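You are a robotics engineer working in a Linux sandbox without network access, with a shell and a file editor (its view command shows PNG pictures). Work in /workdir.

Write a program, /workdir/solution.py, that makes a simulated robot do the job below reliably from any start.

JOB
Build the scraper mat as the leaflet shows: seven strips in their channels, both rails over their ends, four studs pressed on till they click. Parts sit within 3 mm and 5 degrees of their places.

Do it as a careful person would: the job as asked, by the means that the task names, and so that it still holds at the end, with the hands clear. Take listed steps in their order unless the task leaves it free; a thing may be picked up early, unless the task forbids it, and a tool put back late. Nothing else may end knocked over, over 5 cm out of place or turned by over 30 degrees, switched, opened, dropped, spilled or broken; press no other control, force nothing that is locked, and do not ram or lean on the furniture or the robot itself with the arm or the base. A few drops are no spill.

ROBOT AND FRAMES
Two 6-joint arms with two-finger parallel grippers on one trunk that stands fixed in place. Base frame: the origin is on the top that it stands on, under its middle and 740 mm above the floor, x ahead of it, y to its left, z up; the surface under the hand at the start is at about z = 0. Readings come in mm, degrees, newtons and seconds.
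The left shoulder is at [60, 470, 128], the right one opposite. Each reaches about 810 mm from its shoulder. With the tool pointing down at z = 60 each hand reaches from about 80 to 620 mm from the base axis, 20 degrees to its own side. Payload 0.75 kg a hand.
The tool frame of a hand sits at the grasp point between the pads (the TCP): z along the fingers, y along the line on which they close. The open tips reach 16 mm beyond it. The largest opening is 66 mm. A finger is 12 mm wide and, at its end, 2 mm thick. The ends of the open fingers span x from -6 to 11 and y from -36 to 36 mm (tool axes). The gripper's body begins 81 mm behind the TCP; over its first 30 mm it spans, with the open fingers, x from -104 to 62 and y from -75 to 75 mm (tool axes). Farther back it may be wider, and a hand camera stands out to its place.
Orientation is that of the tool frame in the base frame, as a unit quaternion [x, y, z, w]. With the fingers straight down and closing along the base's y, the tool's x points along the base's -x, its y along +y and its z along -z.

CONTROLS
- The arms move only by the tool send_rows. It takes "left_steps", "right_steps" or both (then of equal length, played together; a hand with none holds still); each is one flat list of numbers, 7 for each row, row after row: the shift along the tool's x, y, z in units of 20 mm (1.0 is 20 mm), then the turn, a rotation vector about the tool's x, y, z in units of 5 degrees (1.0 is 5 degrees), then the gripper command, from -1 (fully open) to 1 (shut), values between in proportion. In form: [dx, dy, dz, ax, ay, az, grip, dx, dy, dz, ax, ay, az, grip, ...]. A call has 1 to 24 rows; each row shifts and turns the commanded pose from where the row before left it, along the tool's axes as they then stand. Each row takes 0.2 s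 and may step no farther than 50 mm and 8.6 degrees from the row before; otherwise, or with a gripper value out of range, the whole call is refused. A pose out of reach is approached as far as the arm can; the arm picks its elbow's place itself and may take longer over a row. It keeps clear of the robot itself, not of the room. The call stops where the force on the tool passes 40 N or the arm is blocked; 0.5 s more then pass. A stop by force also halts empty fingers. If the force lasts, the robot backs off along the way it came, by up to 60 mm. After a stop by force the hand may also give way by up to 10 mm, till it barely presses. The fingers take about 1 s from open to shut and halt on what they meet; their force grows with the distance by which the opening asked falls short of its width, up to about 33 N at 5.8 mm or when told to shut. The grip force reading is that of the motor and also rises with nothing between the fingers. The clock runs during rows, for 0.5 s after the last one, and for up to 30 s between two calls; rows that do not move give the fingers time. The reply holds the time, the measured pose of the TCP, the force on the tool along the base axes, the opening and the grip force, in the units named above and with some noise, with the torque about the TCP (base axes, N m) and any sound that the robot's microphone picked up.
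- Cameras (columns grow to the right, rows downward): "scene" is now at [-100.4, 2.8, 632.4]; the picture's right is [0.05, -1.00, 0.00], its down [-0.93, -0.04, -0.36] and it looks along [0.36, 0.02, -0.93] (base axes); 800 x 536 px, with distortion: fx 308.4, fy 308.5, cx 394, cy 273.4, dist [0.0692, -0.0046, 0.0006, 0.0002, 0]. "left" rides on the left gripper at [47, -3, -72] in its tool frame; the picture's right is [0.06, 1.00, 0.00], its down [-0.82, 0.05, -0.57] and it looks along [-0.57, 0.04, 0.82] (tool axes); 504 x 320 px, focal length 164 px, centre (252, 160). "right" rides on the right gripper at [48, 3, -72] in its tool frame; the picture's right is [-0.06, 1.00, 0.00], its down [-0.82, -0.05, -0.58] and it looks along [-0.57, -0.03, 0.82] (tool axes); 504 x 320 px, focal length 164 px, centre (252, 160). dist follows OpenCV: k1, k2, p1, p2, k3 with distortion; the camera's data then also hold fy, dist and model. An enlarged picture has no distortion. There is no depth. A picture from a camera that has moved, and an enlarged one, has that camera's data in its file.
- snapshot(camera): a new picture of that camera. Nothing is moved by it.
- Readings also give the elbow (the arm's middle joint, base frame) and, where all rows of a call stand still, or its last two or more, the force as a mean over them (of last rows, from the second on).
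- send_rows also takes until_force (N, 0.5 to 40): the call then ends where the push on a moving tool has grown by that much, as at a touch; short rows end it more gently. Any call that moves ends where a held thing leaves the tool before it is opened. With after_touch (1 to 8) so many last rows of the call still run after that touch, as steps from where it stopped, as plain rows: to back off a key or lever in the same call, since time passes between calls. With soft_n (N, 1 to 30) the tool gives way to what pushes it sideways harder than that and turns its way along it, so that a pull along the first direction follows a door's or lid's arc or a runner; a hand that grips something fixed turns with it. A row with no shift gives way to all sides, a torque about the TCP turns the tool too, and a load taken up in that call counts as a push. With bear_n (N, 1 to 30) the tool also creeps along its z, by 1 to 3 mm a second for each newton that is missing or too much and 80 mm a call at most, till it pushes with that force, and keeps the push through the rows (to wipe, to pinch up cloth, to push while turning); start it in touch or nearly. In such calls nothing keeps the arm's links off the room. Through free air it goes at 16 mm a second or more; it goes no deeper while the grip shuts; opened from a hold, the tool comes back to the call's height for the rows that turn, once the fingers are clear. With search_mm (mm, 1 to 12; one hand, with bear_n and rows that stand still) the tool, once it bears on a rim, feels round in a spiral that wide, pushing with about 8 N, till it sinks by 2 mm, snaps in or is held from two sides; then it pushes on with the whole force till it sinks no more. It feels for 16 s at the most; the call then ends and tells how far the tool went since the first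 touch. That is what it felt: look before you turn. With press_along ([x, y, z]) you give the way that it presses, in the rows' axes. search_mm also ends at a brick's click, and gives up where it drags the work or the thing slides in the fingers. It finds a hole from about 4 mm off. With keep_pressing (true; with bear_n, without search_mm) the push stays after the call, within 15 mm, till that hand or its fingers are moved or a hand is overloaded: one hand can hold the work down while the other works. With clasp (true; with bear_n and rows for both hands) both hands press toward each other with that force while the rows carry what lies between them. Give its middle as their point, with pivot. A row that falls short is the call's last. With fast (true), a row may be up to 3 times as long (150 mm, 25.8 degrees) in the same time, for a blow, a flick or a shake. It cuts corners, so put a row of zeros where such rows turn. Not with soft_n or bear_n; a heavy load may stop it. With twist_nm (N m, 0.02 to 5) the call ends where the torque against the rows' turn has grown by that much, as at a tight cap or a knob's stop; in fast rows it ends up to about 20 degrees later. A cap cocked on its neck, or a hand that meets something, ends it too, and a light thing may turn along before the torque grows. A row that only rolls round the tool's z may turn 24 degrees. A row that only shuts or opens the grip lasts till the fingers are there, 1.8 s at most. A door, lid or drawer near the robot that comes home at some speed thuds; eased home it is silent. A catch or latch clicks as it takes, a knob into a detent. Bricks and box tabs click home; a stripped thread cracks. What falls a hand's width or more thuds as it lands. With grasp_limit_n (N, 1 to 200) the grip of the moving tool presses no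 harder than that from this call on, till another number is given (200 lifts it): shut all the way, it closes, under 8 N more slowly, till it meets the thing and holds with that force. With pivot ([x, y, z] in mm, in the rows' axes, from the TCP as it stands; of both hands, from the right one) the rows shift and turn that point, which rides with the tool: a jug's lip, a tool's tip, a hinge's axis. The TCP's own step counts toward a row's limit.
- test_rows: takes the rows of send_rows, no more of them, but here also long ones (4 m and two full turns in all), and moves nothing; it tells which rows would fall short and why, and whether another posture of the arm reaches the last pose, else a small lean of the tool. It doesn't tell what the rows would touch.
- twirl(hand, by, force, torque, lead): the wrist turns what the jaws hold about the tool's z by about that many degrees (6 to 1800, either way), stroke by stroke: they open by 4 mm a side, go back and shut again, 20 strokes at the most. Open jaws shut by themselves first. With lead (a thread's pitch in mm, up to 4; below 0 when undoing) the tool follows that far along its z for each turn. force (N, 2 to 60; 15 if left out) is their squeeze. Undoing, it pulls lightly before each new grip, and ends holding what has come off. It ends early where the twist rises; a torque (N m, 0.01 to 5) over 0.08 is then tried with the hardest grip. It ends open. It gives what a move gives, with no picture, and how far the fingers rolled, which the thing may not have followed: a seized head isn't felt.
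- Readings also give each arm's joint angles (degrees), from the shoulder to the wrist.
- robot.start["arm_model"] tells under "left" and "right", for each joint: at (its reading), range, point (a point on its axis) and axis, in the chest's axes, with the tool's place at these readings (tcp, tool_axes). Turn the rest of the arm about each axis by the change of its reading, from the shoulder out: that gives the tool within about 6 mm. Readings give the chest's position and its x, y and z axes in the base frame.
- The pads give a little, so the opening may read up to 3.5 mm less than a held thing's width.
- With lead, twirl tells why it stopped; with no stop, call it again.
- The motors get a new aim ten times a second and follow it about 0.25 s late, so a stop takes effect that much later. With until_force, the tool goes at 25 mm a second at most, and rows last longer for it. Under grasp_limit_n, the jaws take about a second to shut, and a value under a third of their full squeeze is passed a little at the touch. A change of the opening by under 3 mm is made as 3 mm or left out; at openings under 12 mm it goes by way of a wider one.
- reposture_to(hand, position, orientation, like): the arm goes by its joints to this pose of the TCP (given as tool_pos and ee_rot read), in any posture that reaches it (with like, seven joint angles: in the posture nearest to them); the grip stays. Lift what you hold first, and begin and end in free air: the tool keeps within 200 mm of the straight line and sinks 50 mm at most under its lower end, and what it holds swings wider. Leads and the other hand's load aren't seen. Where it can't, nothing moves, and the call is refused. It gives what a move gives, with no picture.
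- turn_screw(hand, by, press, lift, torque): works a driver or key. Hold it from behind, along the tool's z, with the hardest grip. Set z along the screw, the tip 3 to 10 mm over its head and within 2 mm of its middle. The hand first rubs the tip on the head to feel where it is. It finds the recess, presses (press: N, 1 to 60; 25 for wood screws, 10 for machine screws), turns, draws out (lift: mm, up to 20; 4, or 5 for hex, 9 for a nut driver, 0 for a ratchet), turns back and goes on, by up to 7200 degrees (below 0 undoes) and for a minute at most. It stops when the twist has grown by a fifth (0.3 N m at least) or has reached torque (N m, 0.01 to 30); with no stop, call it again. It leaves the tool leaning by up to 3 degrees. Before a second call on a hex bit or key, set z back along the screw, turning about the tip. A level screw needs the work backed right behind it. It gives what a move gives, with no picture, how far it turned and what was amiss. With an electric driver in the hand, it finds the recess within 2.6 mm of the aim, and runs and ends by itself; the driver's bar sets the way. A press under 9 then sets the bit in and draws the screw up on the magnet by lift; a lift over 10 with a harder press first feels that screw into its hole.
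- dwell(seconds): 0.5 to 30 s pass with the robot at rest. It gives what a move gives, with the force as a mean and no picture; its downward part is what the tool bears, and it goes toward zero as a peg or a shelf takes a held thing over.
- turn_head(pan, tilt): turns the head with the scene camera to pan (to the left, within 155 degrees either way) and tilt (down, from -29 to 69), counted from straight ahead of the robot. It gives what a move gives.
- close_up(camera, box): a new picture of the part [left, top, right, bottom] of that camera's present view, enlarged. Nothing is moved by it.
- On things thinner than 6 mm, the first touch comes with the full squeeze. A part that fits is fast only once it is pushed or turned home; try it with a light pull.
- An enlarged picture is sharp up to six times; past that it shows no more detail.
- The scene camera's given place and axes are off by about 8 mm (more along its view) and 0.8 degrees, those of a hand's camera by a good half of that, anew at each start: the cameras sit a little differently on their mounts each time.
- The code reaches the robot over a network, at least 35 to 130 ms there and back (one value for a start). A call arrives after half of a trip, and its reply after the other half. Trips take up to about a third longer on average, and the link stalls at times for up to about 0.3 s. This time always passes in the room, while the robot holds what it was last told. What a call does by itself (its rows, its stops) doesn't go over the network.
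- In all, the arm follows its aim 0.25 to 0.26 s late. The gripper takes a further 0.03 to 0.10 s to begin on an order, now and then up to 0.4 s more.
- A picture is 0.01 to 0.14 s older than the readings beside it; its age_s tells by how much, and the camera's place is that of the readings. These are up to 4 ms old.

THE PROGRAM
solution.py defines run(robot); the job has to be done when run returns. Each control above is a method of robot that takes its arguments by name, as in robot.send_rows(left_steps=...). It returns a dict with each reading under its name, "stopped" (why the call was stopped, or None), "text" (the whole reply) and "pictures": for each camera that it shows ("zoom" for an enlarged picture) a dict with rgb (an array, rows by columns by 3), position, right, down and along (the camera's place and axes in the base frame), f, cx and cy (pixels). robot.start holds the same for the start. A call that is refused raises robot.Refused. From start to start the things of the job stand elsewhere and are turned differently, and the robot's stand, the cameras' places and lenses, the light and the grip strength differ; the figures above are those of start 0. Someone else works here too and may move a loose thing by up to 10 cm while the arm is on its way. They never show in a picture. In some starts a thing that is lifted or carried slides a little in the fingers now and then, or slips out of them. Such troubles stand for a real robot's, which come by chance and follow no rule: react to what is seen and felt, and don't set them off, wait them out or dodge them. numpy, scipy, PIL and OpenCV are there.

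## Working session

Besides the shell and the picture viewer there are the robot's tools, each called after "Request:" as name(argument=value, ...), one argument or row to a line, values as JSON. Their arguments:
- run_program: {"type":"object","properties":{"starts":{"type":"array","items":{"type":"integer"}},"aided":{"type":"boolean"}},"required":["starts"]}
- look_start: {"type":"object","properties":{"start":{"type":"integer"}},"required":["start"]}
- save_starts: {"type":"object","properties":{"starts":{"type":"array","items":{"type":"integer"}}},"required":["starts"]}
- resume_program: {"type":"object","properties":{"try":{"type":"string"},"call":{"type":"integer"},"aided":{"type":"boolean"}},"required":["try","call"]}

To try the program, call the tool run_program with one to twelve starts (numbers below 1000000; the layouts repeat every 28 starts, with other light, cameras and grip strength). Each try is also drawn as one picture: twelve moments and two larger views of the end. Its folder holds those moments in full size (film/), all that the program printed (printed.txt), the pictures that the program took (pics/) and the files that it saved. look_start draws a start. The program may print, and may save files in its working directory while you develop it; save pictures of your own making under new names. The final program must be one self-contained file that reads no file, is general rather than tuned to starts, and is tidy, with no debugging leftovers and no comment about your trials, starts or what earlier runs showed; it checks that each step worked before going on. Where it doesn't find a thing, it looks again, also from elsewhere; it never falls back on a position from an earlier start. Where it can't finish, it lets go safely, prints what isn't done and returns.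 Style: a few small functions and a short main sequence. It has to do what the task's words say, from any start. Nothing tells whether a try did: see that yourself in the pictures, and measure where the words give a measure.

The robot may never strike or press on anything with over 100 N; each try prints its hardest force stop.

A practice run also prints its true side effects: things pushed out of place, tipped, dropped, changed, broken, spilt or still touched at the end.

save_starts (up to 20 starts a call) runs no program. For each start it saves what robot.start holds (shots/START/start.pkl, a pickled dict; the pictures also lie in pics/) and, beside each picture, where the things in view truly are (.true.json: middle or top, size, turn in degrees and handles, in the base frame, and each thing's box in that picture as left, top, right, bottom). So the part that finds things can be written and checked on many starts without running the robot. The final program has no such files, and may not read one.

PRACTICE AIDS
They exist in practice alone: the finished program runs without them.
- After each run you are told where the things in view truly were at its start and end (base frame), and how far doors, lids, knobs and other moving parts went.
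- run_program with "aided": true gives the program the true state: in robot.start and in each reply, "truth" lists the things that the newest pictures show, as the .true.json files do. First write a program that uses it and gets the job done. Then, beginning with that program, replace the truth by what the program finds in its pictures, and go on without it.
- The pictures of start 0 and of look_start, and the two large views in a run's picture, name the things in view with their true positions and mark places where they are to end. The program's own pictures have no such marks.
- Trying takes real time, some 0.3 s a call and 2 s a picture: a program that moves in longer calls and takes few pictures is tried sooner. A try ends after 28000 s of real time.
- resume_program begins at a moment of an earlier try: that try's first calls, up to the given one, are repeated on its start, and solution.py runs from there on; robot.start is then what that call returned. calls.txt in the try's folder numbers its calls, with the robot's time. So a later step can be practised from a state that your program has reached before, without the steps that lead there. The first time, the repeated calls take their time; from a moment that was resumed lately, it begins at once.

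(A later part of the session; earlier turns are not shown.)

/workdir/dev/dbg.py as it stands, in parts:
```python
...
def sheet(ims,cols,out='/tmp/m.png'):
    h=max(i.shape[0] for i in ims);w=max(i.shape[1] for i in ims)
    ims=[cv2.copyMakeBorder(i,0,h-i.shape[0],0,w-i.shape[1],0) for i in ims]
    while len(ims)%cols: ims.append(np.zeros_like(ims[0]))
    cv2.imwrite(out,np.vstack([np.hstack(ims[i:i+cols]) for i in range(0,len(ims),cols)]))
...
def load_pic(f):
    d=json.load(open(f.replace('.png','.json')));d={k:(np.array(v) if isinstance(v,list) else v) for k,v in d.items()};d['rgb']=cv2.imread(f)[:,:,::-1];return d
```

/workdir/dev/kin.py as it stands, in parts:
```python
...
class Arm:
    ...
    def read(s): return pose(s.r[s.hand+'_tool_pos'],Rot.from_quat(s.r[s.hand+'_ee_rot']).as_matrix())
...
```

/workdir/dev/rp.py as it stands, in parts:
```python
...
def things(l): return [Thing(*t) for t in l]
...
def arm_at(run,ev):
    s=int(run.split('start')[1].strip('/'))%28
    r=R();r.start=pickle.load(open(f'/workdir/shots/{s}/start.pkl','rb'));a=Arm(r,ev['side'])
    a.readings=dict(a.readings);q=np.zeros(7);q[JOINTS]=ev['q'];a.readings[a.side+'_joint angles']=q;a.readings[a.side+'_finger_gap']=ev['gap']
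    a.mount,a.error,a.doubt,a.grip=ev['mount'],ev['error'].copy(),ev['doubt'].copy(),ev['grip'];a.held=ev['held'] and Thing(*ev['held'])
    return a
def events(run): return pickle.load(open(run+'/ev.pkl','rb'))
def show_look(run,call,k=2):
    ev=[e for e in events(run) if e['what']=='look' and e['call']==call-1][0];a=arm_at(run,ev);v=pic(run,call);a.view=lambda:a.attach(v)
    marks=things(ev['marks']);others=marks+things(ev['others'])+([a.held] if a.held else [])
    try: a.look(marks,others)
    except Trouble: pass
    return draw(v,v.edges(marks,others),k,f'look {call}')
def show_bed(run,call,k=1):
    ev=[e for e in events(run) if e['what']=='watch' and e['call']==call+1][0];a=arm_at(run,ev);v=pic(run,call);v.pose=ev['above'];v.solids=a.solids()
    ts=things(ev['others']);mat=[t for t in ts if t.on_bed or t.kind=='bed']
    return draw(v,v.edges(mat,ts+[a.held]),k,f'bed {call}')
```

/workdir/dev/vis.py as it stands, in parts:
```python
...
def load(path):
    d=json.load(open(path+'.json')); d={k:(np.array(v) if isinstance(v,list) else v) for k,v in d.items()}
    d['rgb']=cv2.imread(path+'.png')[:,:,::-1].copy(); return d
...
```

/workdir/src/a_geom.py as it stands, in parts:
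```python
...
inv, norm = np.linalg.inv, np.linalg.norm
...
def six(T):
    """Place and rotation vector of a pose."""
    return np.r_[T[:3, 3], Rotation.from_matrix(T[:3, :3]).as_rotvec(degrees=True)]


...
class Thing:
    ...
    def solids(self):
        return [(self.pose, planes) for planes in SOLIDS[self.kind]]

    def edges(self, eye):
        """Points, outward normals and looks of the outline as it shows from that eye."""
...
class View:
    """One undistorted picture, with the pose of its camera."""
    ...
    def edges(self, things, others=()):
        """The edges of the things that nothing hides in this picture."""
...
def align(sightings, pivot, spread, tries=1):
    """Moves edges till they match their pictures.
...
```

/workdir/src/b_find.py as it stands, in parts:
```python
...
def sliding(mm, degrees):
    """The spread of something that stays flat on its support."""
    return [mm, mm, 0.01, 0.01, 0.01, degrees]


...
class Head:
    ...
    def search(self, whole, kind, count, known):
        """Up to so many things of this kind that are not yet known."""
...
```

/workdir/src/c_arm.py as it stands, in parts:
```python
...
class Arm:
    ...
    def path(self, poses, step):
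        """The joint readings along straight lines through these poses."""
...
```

```bash
cd /workdir && cat > /tmp/leaf.py <<'E'
import pickle,cv2,numpy as np,glob
ims=[]
for s in (0,3,5,8,11):
    d=pickle.load(open(f'runs/009_start{s}/data.pkl','rb'))
    print(d.keys(), [z['rgb'].shape for z in d['zooms']])
    ims.append(d['scene']['rgb'] if isinstance(d['scene'],dict) else d['scene'])
cv2.imwrite('/tmp/m.png',np.hstack([cv2.resize(i[0:270,250:520,::-1],None,fx=1.5,fy=1.5) for i in ims[:4]]))
E
python3 /tmp/leaf.py; ls runs/014_start18 | grep -v '^o' ; ls runs/014_start18/pics | wc -l; head -20 runs/014_start18/calls.txt | cut -c1-150
```

```text
dict_keys(['start', 'hand', 'scene', 'raw', 'zooms']) [(538, 800, 3), (538, 800, 3), (538, 800, 3)]
dict_keys(['start', 'hand', 'scene', 'raw', 'zooms']) [(538, 800, 3), (538, 800, 3), (538, 800, 3)]
dict_keys(['start', 'hand', 'scene', 'raw', 'zooms']) [(538, 800, 3), (538, 800, 3), (538, 800, 3)]
dict_keys(['start', 'hand', 'scene', 'raw', 'zooms']) [(538, 800, 3), (538, 800, 3), (538, 800, 3)]
dict_keys(['start', 'hand', 'scene', 'raw', 'zooms']) [(538, 800, 3), (538, 800, 3), (538, 800, 3)]
calls.txt
ev.pkl
film
film.png
log.pkl
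log.txt
pics
printed.txt
solution.py
460
1 1.9 s reposture_to
2 2.0 s close_up
3 3.9 s reposture_to
4 4.0 s close_up
5 5.3 s turn_head
6 5.5 s snapshot
7 5.7 s close_up
8 6.0 s close_up
9 6.4 s close_up
10 6.7 s close_up
11 7.2 s close_up
12 8.1 s close_up
13 9.1 s close_up
14 9.3 s close_up
15 10.4 s close_up
16 10.5 s close_up
17 11.7 s close_up
18 11.9 s close_up
19 12.9 s close_up
20 13.2 s close_up
```

View /tmp/m.png

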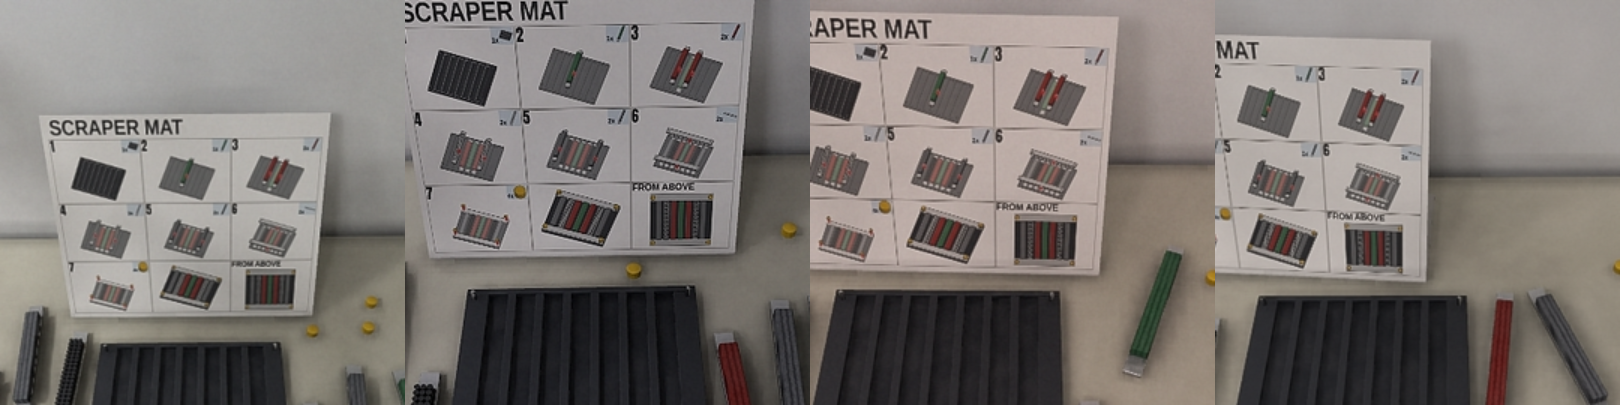

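```bash
cd /workdir && ls runs/014_start18/pics | head -8;  ls runs/014_start18/pics | tail -4; wc -l runs/014_start18/calls.txt; tail -3 runs/014_start18/log.txt | cut -c1-100; cat runs/014_start18/printed.txt | tail -30 | cut -c1-250; cat dev/rp.py dev/t8.py dev/dbg.py
```

```text
000_left.json
000_left.png
000_right.json
000_right.png
000_scene.json
000_scene.png
002_zoom.json
002_zoom.png
698_zoom.json
698_zoom.png
702_zoom.json
702_zoom.png
650 runs/014_start18/calls.txt
[650] bed [0.6 0.8] [ 0.5  0.1  0.  -0.   0.   0.1]
[650]   refit stud match 0.05 moved [ 0.17  0.47  0.   -0.    0.   -0.  ] at [237.5 -33.7  20.1  -0.
[650] SEATED stud False
import sys;sys.path.insert(0,'/workdir/dev')
from dbg import *
exec(''.join(open(f'/workdir/src/{n}.py').read() for n in('a_geom','b_find','c_arm')))
COL=[(255,0,255),(0,255,255),(255,80,0),(255,80,0),(255,0,0),(0,255,0),(0,0,255),(0,160,255)]
def draw(view,edges,k=1,text=''):
    im=cv2.resize((255*(view.rgb[:,:,::-1]/255.)**.7).astype(np.uint8),None,fx=k,fy=k,interpolation=cv2.INTER_CUBIC)
    if len(edges):
        r,n=probe(view,edges,np.eye(4),5);ok=abs(n[:,10])<1.5
        for (u,v),o in zip(view.project(edges[:,:3]),ok): cv2.circle(im,(int(((u+.5)*k-.5)*16),int(((v+.5)*k-.5)*16)),10 if k==1 else 16,(0,255,0) if o else (255,0,255),-1,cv2.LINE_AA,4)
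    cv2.putText(im,text,(5,im.shape[0]-8),0,.6,(0,255,255));return im
def pic(run,n): return View(load_pic(glob.glob(f'{run}/pics/{n:03d}_*.png')[0]))
def things(l): return [Thing(*t) for t in l]
class R: pass
def arm_at(run,ev):
    s=int(run.split('start')[1].strip('/'))%28
    r=R();r.start=pickle.load(open(f'/workdir/shots/{s}/start.pkl','rb'));a=Arm(r,ev['side'])
    a.readings=dict(a.readings);q=np.zeros(7);q[JOINTS]=ev['q'];a.readings[a.side+'_joint angles']=q;a.readings[a.side+'_finger_gap']=ev['gap']
    a.mount,a.error,a.doubt,a.grip=ev['mount'],ev['error'].copy(),ev['doubt'].copy(),ev['grip'];a.held=ev['held'] and Thing(*ev['held'])
    return a
def events(run): return pickle.load(open(run+'/ev.pkl','rb'))
def show_look(run,call,k=2):
    ev=[e for e in events(run) if e['what']=='look' and e['call']==call-1][0];a=arm_at(run,ev);v=pic(run,call);a.view=lambda:a.attach(v)
    marks=things(ev['marks']);others=marks+things(ev['others'])+([a.held] if a.held else [])
    try: a.look(marks,others)
    except Trouble: pass
    return draw(v,v.edges(marks,others),k,f'look {call}')
def show_bed(run,call,k=1):
    ev=[e for e in events(run) if e['what']=='watch' and e['call']==call+1][0];a=arm_at(run,ev);v=pic(run,call);v.pose=ev['above'];v.solids=a.solids()
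    ts=things(ev['others']);mat=[t for t in ts if t.on_bed or t.kind=='bed']
    return draw(v,v.edges(mat,ts+[a.held]),k,f'bed {call}')
import sys,time;sys.path.insert(0,'dev')
from dbg import *
exec(''.join(open(f'src/{n}.py').read() for n in('a_geom','b_find','c_arm','d_plan')))
STEPS = ([(STRIPS[abs(k)], pose(0, PITCH * k, CHANNEL_FLOOR)) for k in (0, 1, -1, 2, -2, 3, -3)]
         + [("rail", pose(x, 0, BED_TOP, rz=90)) for x in (PIN_X, -PIN_X)]
         + [("stud", pose(x, y, RAIL_TOP)) for x, y in PINS])
class R: pass
for s in map(int,sys.argv[1:]):
    r=R();r.start=pickle.load(open(f'shots/{s}/start.pkl','rb'));arms=[Arm(r,x) for x in('left','right')]
    things=[Thing(k,pose(x,y,rz=0 if k=='bed' else a)) for k,x,y,a in truth_list(s)]
    bed=[t for t in things if t.kind=='bed'][0]
    lf=[t for t in json.load(open(f'shots/{s}/pics/000_scene.true.json'))['things'] if t['name']=='leaflet']
    things+=[Thing('robot',pose()),Thing('leaflet',pose(*lf[0]['centre'][:2],rz=lf[0]['yaw']+90)@pose(-96.5) if lf else bed.pose@pose(160))]
    t0=time.time();out=[]
    for kind,place in STEPS:
        goal=bed.pose@place
        for i in range(3):
            try: c=next_carry(arms,[t for t in things if t.kind==kind and not t.on_bed],goal,things)
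            except Trouble: out.append(kind+':NONE');break
            c.thing.pose=c.goal;done=c.goal[2,3]>1
            out.append(f"{kind[:3] if i==0 else '+'}{c.arm.side[0].upper()}{c.lean or ''}:{c.cost:.0f}"+('' if done else '@%d,%d'%tuple(c.goal[:2,3])))
            if done: c.thing.on_bed=True;break
    print(s,'%.0fs'%(time.time()-t0),' '.join(out),flush=True)
import sys,pickle,json,glob,os
import numpy as np,cv2
np.set_printoptions(precision=2,suppress=True,linewidth=200)
def overlay(view,edges,k=1,W=None,gam=.7,text=''):
    im=cv2.resize((255*(view.rgb[:,:,::-1]/255.)**gam).astype(np.uint8),None,fx=k,fy=k,interpolation=cv2.INTER_CUBIC)
    P=edges[:,:3] if W is None else edges[:,:3]@W[:3,:3].T+W[:3,3]
    for (u,v),l in zip(view.project(P),edges[:,6]):
        if abs(u)<3000 and abs(v)<3000: cv2.circle(im,(int(((u+.5)*k-.5)*16),int(((v+.5)*k-.5)*16)),9 if k==1 else 14,[(255,0,255),(0,255,255),(255,80,0)][int(l)],-1,cv2.LINE_AA,4)
    cv2.putText(im,text,(5,im.shape[0]-8),0,.5,(0,255,0));return im
def sheet(ims,cols,out='/tmp/m.png'):
    h=max(i.shape[0] for i in ims);w=max(i.shape[1] for i in ims)
    ims=[cv2.copyMakeBorder(i,0,h-i.shape[0],0,w-i.shape[1],0) for i in ims]
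    while len(ims)%cols: ims.append(np.zeros_like(ims[0]))
    cv2.imwrite(out,np.vstack([np.hstack(ims[i:i+cols]) for i in range(0,len(ims),cols)]))
KIND={'grey felt strip':'grey','black brush strip':'brush','red felt strip':'red','green felt strip':'green','locking rail':'rail','yellow press stud':'stud','rubber mat bed':'bed'}
def truth_list(s):
    th={}
    for c in ['scene','left','right']:
        for t in json.load(open(f'/workdir/shots/{s%28}/pics/000_{c}.true.json'))['things']: th[(t['name'],tuple(t['centre']))]=t
    out=[(KIND[t['name']],t['centre'][0],t['centre'][1],t['yaw']+(0 if 'rail' in t['name'] else 90)) for t in th.values() if t['name'] in KIND]
    if not any(o[0]=='bed' for o in out): out.append(('bed',345,0,0))
    return out
def load_pic(f):
    d=json.load(open(f.replace('.png','.json')));d={k:(np.array(v) if isinstance(v,list) else v) for k,v in d.items()};d['rgb']=cv2.imread(f)[:,:,::-1];return d
```

```bash
cd /workdir && for s in 1 18 22; do echo $s $(grep -cE "close_up|snapshot" runs/014_start$s/calls.txt) $(ls runs/014_start$s/pics/*.png | grep -v 000_ | wc -l) $(wc -l < runs/014_start$s/calls.txt); done; grep -nE "close_up|snapshot" runs/014_start1/calls.txt | head -40 | awk '{printf "%s ",$1}'; echo; ls runs/014_start1/pics/*.png | head -44 | xargs -n1 basename | tr '\n' ' '; grep -v "stops so far" runs/014_start1/log.txt | awk -F'[][]' '($2>=371 && $2<=383)' | cut -c1-200
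```

```text
1 166 166 445
18 227 227 650
22 125 125 336
2:2 4:4 6:6 7:7 8:8 9:9 10:10 11:11 12:12 13:13 14:14 15:15 16:16 17:17 18:18 19:19 20:20 21:21 22:22 23:23 24:24 26:26 28:28 33:33 34:34 36:36 38:38 43:43 44:44 46:46 48:48 53:53 54:54 56:56 58:58 63:63 64:64 66:66 68:68 73:73 
000_left.png 000_right.png 000_scene.png 002_zoom.png 004_zoom.png 007_scene.png 008_zoom.png 009_zoom.png 010_zoom.png 011_zoom.png 012_zoom.png 013_zoom.png 014_zoom.png 015_zoom.png 016_zoom.png 017_zoom.png 018_zoom.png 020_zoom.png 021_zoom.png 022_zoom.png 023_zoom.png 024_zoom.png 025_zoom.png 026_zoom.png 029_zoom.png 031_zoom.png 037_zoom.png 038_zoom.png 040_zoom.png 043_zoom.png 049_zoom.png 050_zoom.png 052_zoom.png 054_zoom.png 061_zoom.png 062_zoom.png 064_zoom.png 066_zoom.png 073_zoom.png 074_zoom.png 076_zoom.png 078_zoom.png 085_zoom.png 088_zoom.png [371]   refit leaflet match 0.98 moved [ 0.08 -0.33  0.    0.   -0.   -0.05] at [519.4  36.1   0.   -0.    0.    2.1]
[371]   refit green match 1.00 moved [-0.48  0.03 -0.   -0.    0.   -0.03] at [ 296.3 -360.5    0.    -0.     0.    -2.8]
[371]   refit stud match 1.00 moved [-0.18 -0.06 -0.   -0.   -0.    0.  ] at [ 213.2 -267.9    0.     0.     0.     0. ]
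[371]   refit stud match 1.00 moved [ 0.01 -0.01 -0.    0.    0.    0.  ] at [ 452.5 -201.2    0.     0.     0.     0. ]
[371]   refit stud match 1.00 moved [ 0.02  0.02 -0.    0.    0.    0.  ] at [ 591.8 -347.3    0.    -0.    -0.     0. ]
[371] CARRY right stud -24 3.2027678311634302 [ 591.8 -347.3    0.    -0.    -0.    20. ] [242.8 132.6  20.    0.   -0.   79.6]
[372]   r 18 at [ 589.4 -347.7   61.3] off [ -2.4  -0.4 -10.7] [-0.5  1.   0.2] dq [ 0.09  0.92  0.37 -0.27 -0.17  0.01] F [-12.1  -2.8  -0.5] gap 31.2 0.1 t 424.3
[373]   learn r 200 match 1.00 1.00 32 shift [-0.5  1.   1.6] [ 0.05 -0.1   0.03] 
[373]   learn r 1 match 1.00 1.00 32 shift [-0.4 -0.1  0.7] [-0.02 -0.03 -0.01] 
[373]   refit stud match 1.00 moved [ 0.03 -0.01 -0.    0.   -0.    0.  ] at [ 591.8 -347.3    0.    -0.    -0.    20. ]
[374]   r 2 at [ 593.8 -346.7   22. ] off [1.9 0.7 2. ] [ 0.  -0.1  0.1] dq [ 0.02  0.08 -0.54 -0.02  0.31  0.  ] F [2.7 0.1 4.9] gap 31.2 0.1 t 425.4
[375]   r 1 at [ 593.3 -347.    21.5] off [1.4 0.3 1.5] [ 0.1 -0.   0.2] dq [-0.08  0.08 -0.44  0.28  0.31 -0.4 ] F [ 7.3  2.3 -3.3] gap 31.2 0.0 t 426.1
[376]   learn r 200 match 1.00 1.00 32 shift [-0.6 -0.8 -0.8] [ 0.08  0.02 -0.1 ] 
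[376]   learn r 1 match 1.00 1.00 32 shift [-0.2 -0.1  0.2] [ 0.   -0.02 -0.01] 
[376]   refit stud match 1.00 moved [ 0.11  0.04 -0.    0.    0.    0.  ] at [ 591.9 -347.2    0.    -0.    -0.    20. ]
[377]   r 4 at [ 591.6 -347.7    3.8] off [-0.3 -0.4 -1.2] [0.  0.1 0.2] dq [-0.09  0.1   0.05  0.25 -0.02 -0.46] F [2.6 0.1 5.7] gap 31.2 0.0 t 427.6
[378]   r 1 at [ 591.  -348.     3.2] off [-0.6 -0.3 -0.6] [-0.1  0.1 -0. ] dq [ 0.   0.   0.1 -0.1  0.   0.1] F [ 0.2 -1.8  7.1] gap 18.7 33.0 t 428.6
[378] GRIP stud [ 1.1  0.   1.8  0.  -0.2  0. ]
[379]   r 5 at [ 589.4 -348.1   48.8] off [-1.7 -0.1 -4.4] [ 0.2  0.3 -0.3] dq [-0.    0.18  0.57  0.16 -0.52  0.19] F [ 0.6  0.  -7.6] gap 18.7 32.9 t 430.2
[381]   r 27 at [243.5 129.3  75.1] off [ 0.8 -2.2  1.9] [-0.  -0.4 -0.2] dq [ 0.02 -0.64  0.83 -0.48 -0.29  0.29] F [ -6.1 -19.7  -3. ] gap 18.3 33.4 t 437.1
[382]   learn r 200 match 0.60 0.51 192 shift [ 1.3  1.6 -1.3] [ 0.11 -0.18 -0.15] [-0.  0.  0.  0.  0.  0.]
[382]   learn r 1 match 0.60 0.50 190 shift [-0.1  0.3 -0.4] [ 0.04 -0.11 -0.08] [-0.  0.  0.  0.  0.  0.]
[382]   learn r 200 match 0.59 0.51 190 shift [-0.2  0.4 -0.8] [ 0.15 -0.28 -0.19] [-0.  0.  0.  0.  0.  0.]
[382]   learn r 1 match 0.60 0.51 191 shift [-0.   0.1 -0.3] [ 0.07 -0.08 -0.06] [-0.  0.  0.  0.  0.  0.]
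[382]   learn r 200 match 0.59 0.51 191 shift [-0.1 -0.3 -0.4] [ 0.52 -0.24 -0.19] [-0.  0.  0.  0.  0.  0.]
[382]   learn r 1 match 0.60 0.51 192 shift [ 0.  -0.2  0. ] [0.18 0.   0.02] [-0.  0.  0.  0.  0.  0.]
[382] TROUBLE the hand's camera doesn't show what it should
[383]   r 1 at [244.  131.3  71.9] off [-0.3  0.1 -0.1] [-0.1  0.1 -0. ] dq [ 0.   0.1 -0.2  0.1  0.2  0. ] F [ -7.  -18.7  -2.6] gap 40.6 0.0 t 438.6
```

```bash
cd /workdir && python3 - <<'E'
import re
s=open('dev/rp.py').read()
s=s.replace("def pic(run,n): return View(load_pic(glob.glob(f'{run}/pics/{n:03d}_*.png')[0]))",
"""def pic(run,n):
    calls=[int(l.split()[0]) for l in open(run+'/calls.txt') if 'close_up' in l or 'snapshot' in l]
    files=sorted((f for f in glob.glob(f'{run}/pics/*.png') if '/000_' not in f),key=lambda f:int(os.path.basename(f).split('_')[0]))
    return View(load_pic(files[calls.index(n)]))""")
open('dev/rp.py','w').write(s)
E
cat > /tmp/a.py <<'E'
exec(open('/workdir/dev/rp.py').read())
sheet([show_look('runs/014_start1',382,1.6),show_bed('runs/014_start1',348,1)],2)
E
python3 /tmp/a.py
```

```text
(no output)
```

View /tmp/m.png

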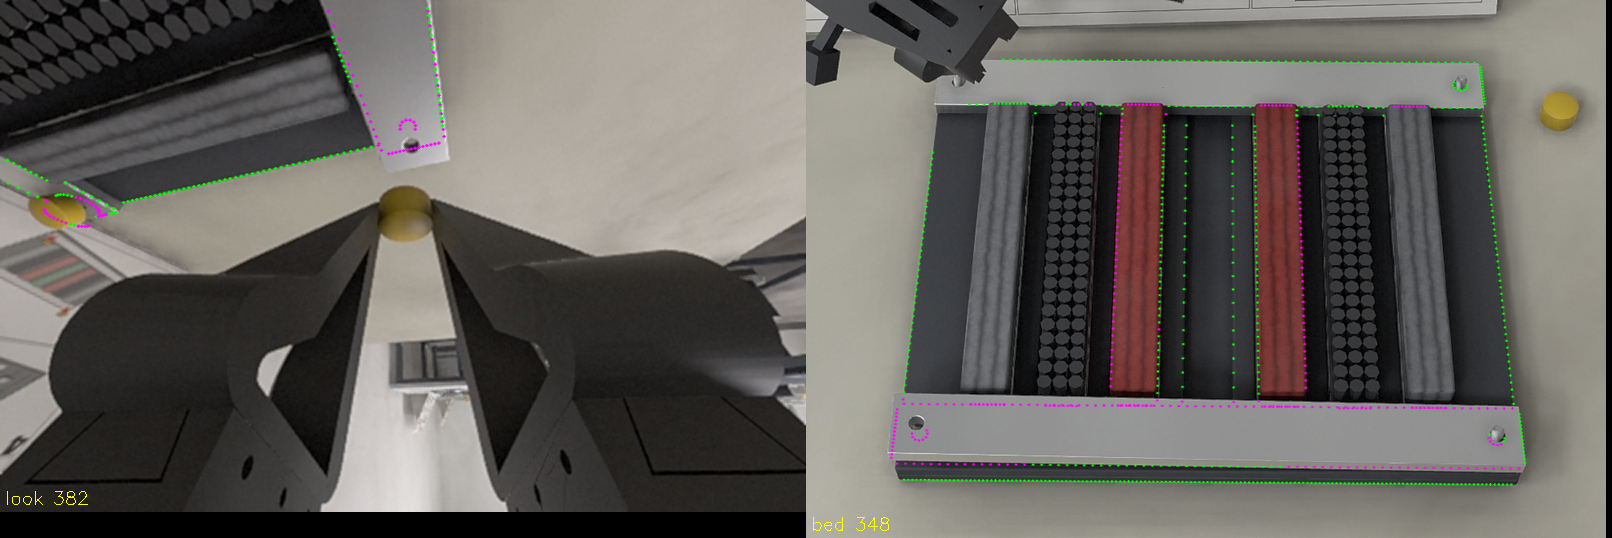

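```bash
cd /workdir && for s in 22 1; do grep -E "CARRY.*rail|RAIL|SEATED|heard" runs/014_start$s/log.txt | cut -c1-120 | head -64; done; python3 - <<'E'
import re,glob,numpy as np
v=[]
for f in glob.glob('runs/014_*/log.txt'):
    first={}
    for l in open(f):
        m=re.search(r'learn (.) 200 match (\S+) (\S+) (\d+) shift \[(.*?)\] \[(.*?)\]',l)
        if m:
            v.append([m[1] not in first,float(m[2]),float(m[3]),int(m[4]),np.linalg.norm(np.array(m[5].split(),float)),np.linalg.norm(np.array(m[6].split(),float))]);first[m[1]]=1
v=np.array(v);np.set_printoptions(precision=2,suppress=True)
print(v[v[:,0]==1]);w=v[v[:,0]==0];print(len(w));print(np.percentile(w,[0,2,10,50,90,98,100],axis=0))
E
```

```text
[61] SEATED green True
[91] SEATED red True
[126] SEATED red False
[156] SEATED brush True
[185] SEATED brush True
[217] SEATED grey True
[246] SEATED grey True
[248] CARRY left rail -12 4.631546894371871 [458.7 609.2   0.    0.   -0.    2.1] [466.8  49.8  12.    0.   -0.  -90.8]
[271] RAIL hover [ 1.5 -0.2 15.7  0.8 -0.2 15.7]
[276] RAIL hover [-0.2  0.9 16.1  0.1  0.9 16.8]
[277] RAIL down [-1.6 -0.4 11.  -0.9 -0.4 10.8]
[278] RAIL down [-0.5 -0.6  8.4  0.  -0.6  7.4]
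[280] RAIL seen [-1.1 -0.4  7.9 -0.8 -0.4  6.9]
[284] SEATED rail True
[286] CARRY right rail -12 2.65240871247682 [ 372.4 -439.1    0.     0.    -0.   -10.7] [248.6  52.8  12.   -0.    0.   
[307] RAIL hover [-0.3 -0.7 16.1 -0.3 -0.7 16.6]
[312] RAIL hover [-0.8 -0.3 17.2 -0.1 -0.3 16.7]
[313] RAIL down [ 1.3 -0.8 15.  -0.4 -0.7 14.9]
[314] RAIL down [ 1.9  0.3 10.3  0.2  0.4  8. ]
[316] RAIL seen [ 1.3 -0.2  5.8  0.3 -0.1 11.9]
[317] RAIL swing [ 0.2 -0.1  2.5 -0.7  0.  10.5]
[319] RAIL seen [ 0.4  0.   1.  -1.1  0.3 13. ]
[321] RAIL swing [ 2.5 -0.6  1.2 -0.8 -0.3 12.8]
[323] RAIL seen [-34.8  -1.4   2.2 -32.1  -1.1  15.1]
[328] RAIL swing [-14.7   4.3   0.3 -10.6   4.6  12.4]
[91] SEATED red True
[123] SEATED red True
[150] SEATED brush True
[200] SEATED brush True
[231] SEATED grey True
[259] SEATED grey True
[261] CARRY right rail 24 6.517037337960963 [ 323.1 -478.6   -0.     0.     0.   -16.6] [460.1  -6.8  12.    0.    0.  -
[280] RAIL hover [ 0.7  0.1 16.2 -1.3  0.2 16.4]
[285] RAIL hover [ 0.8 -0.4 18.7  1.2 -0.4 18.9]
[286] RAIL down [-0.  -0.3 14.1  0.8 -0.3 14.6]
[287] RAIL down [-0.2  1.2  5.1  0.3  1.2  6.2]
[289] RAIL seen [-0.9  0.3  6.5 -0.8  0.3  7.7]
[294] SEATED rail True
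[296] CARRY left rail 0 0.0604433216649232 [362.2 430.5   0.    0.   -0.    3.3] [242.1  -5.1  12.    0.    0.  -90.4]
[314] RAIL hover [-0.6 -0.8 18.9 -0.1 -0.8 18. ]
[319] RAIL hover [ 0.6 -0.5 18.5  0.4 -0.4 18.4]
[320] RAIL down [-0.6  0.7 13.1  0.7  0.7 13. ]
[321] RAIL down [-1.7 -0.3 11.1 -0.1 -0.3 10.4]
[323] RAIL seen [-2.5  0.1 14.9 -0.1  0.   9.5]
[324] RAIL swing [-0.9 -0.8 15.7 -0.3 -0.9  8.1]
[326] RAIL seen [-0.9 -0.5 14.9  0.  -0.6 10.7]
[327] RAIL wiggle [ 0.  -0.1  6.3 -0.2 -0.1  6.9]
[329] RAIL seen [-0.   0.5  3.2 -0.2  0.4  9.8]
[333] SEATED rail False
[369] SEATED stud False
[[  1.     0.97   0.95 270.     2.82   1.43]
 [  1.     1.     0.98 380.     2.2    2.91]
 [  1.     0.89   0.82 293.    14.39   6.96]
 [  1.     0.98   0.96 197.    15.02   4.64]
 [  1.     0.71   0.53 345.    13.96   6.86]
 [  1.     0.71   0.76 321.    20.9    5.23]]
232
[[  0.     0.     0.    32.     0.     0.  ]
 [  0.     0.34   0.11  42.72   0.     0.  ]
 [  0.     0.66   0.69  75.     0.24   0.04]
 [  0.     0.95   0.93 154.     0.81   0.14]
 [  0.     1.     1.   276.9    3.16   0.55]
 [  0.     1.     1.   413.46  13.23   1.86]
 [  0.     1.     1.   566.    44.14   3.92]]
```

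```bash
cd /workdir && cat > /tmp/a.py <<'E'
exec(open('/workdir/dev/rp.py').read())
for run in ('runs/014_start1','runs/014_start22'):
  for ev in events(run):
    if ev['what']!='watch' or ev['held'][2]==False: continue
    a=arm_at(run,ev);v=pic(run,ev['call']-1);v.pose=ev['above'];v.solids=a.solids()
    ts=things(ev['others']);bed=[t for t in ts if t.kind=='bed'][0]
    e=v.edges([bed],ts+[a.held])
    mv,m,f=align([(v,e)],bed.pose,np.array(sliding(2,.5)),20)
    print(ev['call'],ev['side'][0],a.held.kind,len(e),m,six(mv@bed.pose)[[0,1,5]])
E
python3 /tmp/a.py | awk 'NR%2==0'
```

```text
87 l red 523 [1.   0.96] [351.13  -5.33  -0.39]
119 r red 485 [1. 1.] [351.17  -5.37  -0.4 ]
146 l brush 496 [1.   0.95] [351.22  -5.35  -0.39]
196 r brush 427 [1. 1.] [351.02  -6.19  -0.47]
227 l grey 439 [1.   0.98] [350.91  -5.96  -0.44]
255 r grey 371 [1. 1.] [351.08  -6.1   -0.45]
275 r rail 324 [1. 1.] [351.08  -6.03  -0.44]
289 r rail 314 [1. 1.] [351.11  -6.    -0.43]
310 l rail 99 [1.   0.66] [351.07  -6.11  -0.45]
323 l rail 93 [1.   0.47] [351.01  -6.3   -0.43]
329 l rail 94 [1.   0.43] [351.03  -6.31  -0.41]
357 l stud 272 [1.   0.97] [351.17  -6.1   -0.4 ]
425 r stud 130 [1.   0.46] [350.95  -5.89  -0.36]
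47 r green 322 [1.   0.98] [357.86  51.44  -0.71]
79 l red 598 [1.   0.98] [357.84  50.32  -0.71]
109 r red 409 [1. 1.] [357.87  50.77  -0.73]
143 l brush 527 [1.   0.98] [357.88  50.57  -0.7 ]
171 l brush 350 [0.96 0.97] [357.9   50.59  -0.72]
201 l grey 445 [1.   0.97] [357.67  51.22  -0.78]
232 r grey 350 [1. 1.] [357.71  51.3   -0.79]
260 l rail 252 [1. 1.] [357.71  51.27  -0.78]
271 l rail 263 [1. 1.] [357.7   51.26  -0.78]
296 r rail 208 [1. 1.] [357.62  51.22  -0.78]
307 r rail 128 [1.   0.83] [357.62  51.21  -0.78]
319 r rail 109 [1.   0.65] [357.54  51.23  -0.81]
```

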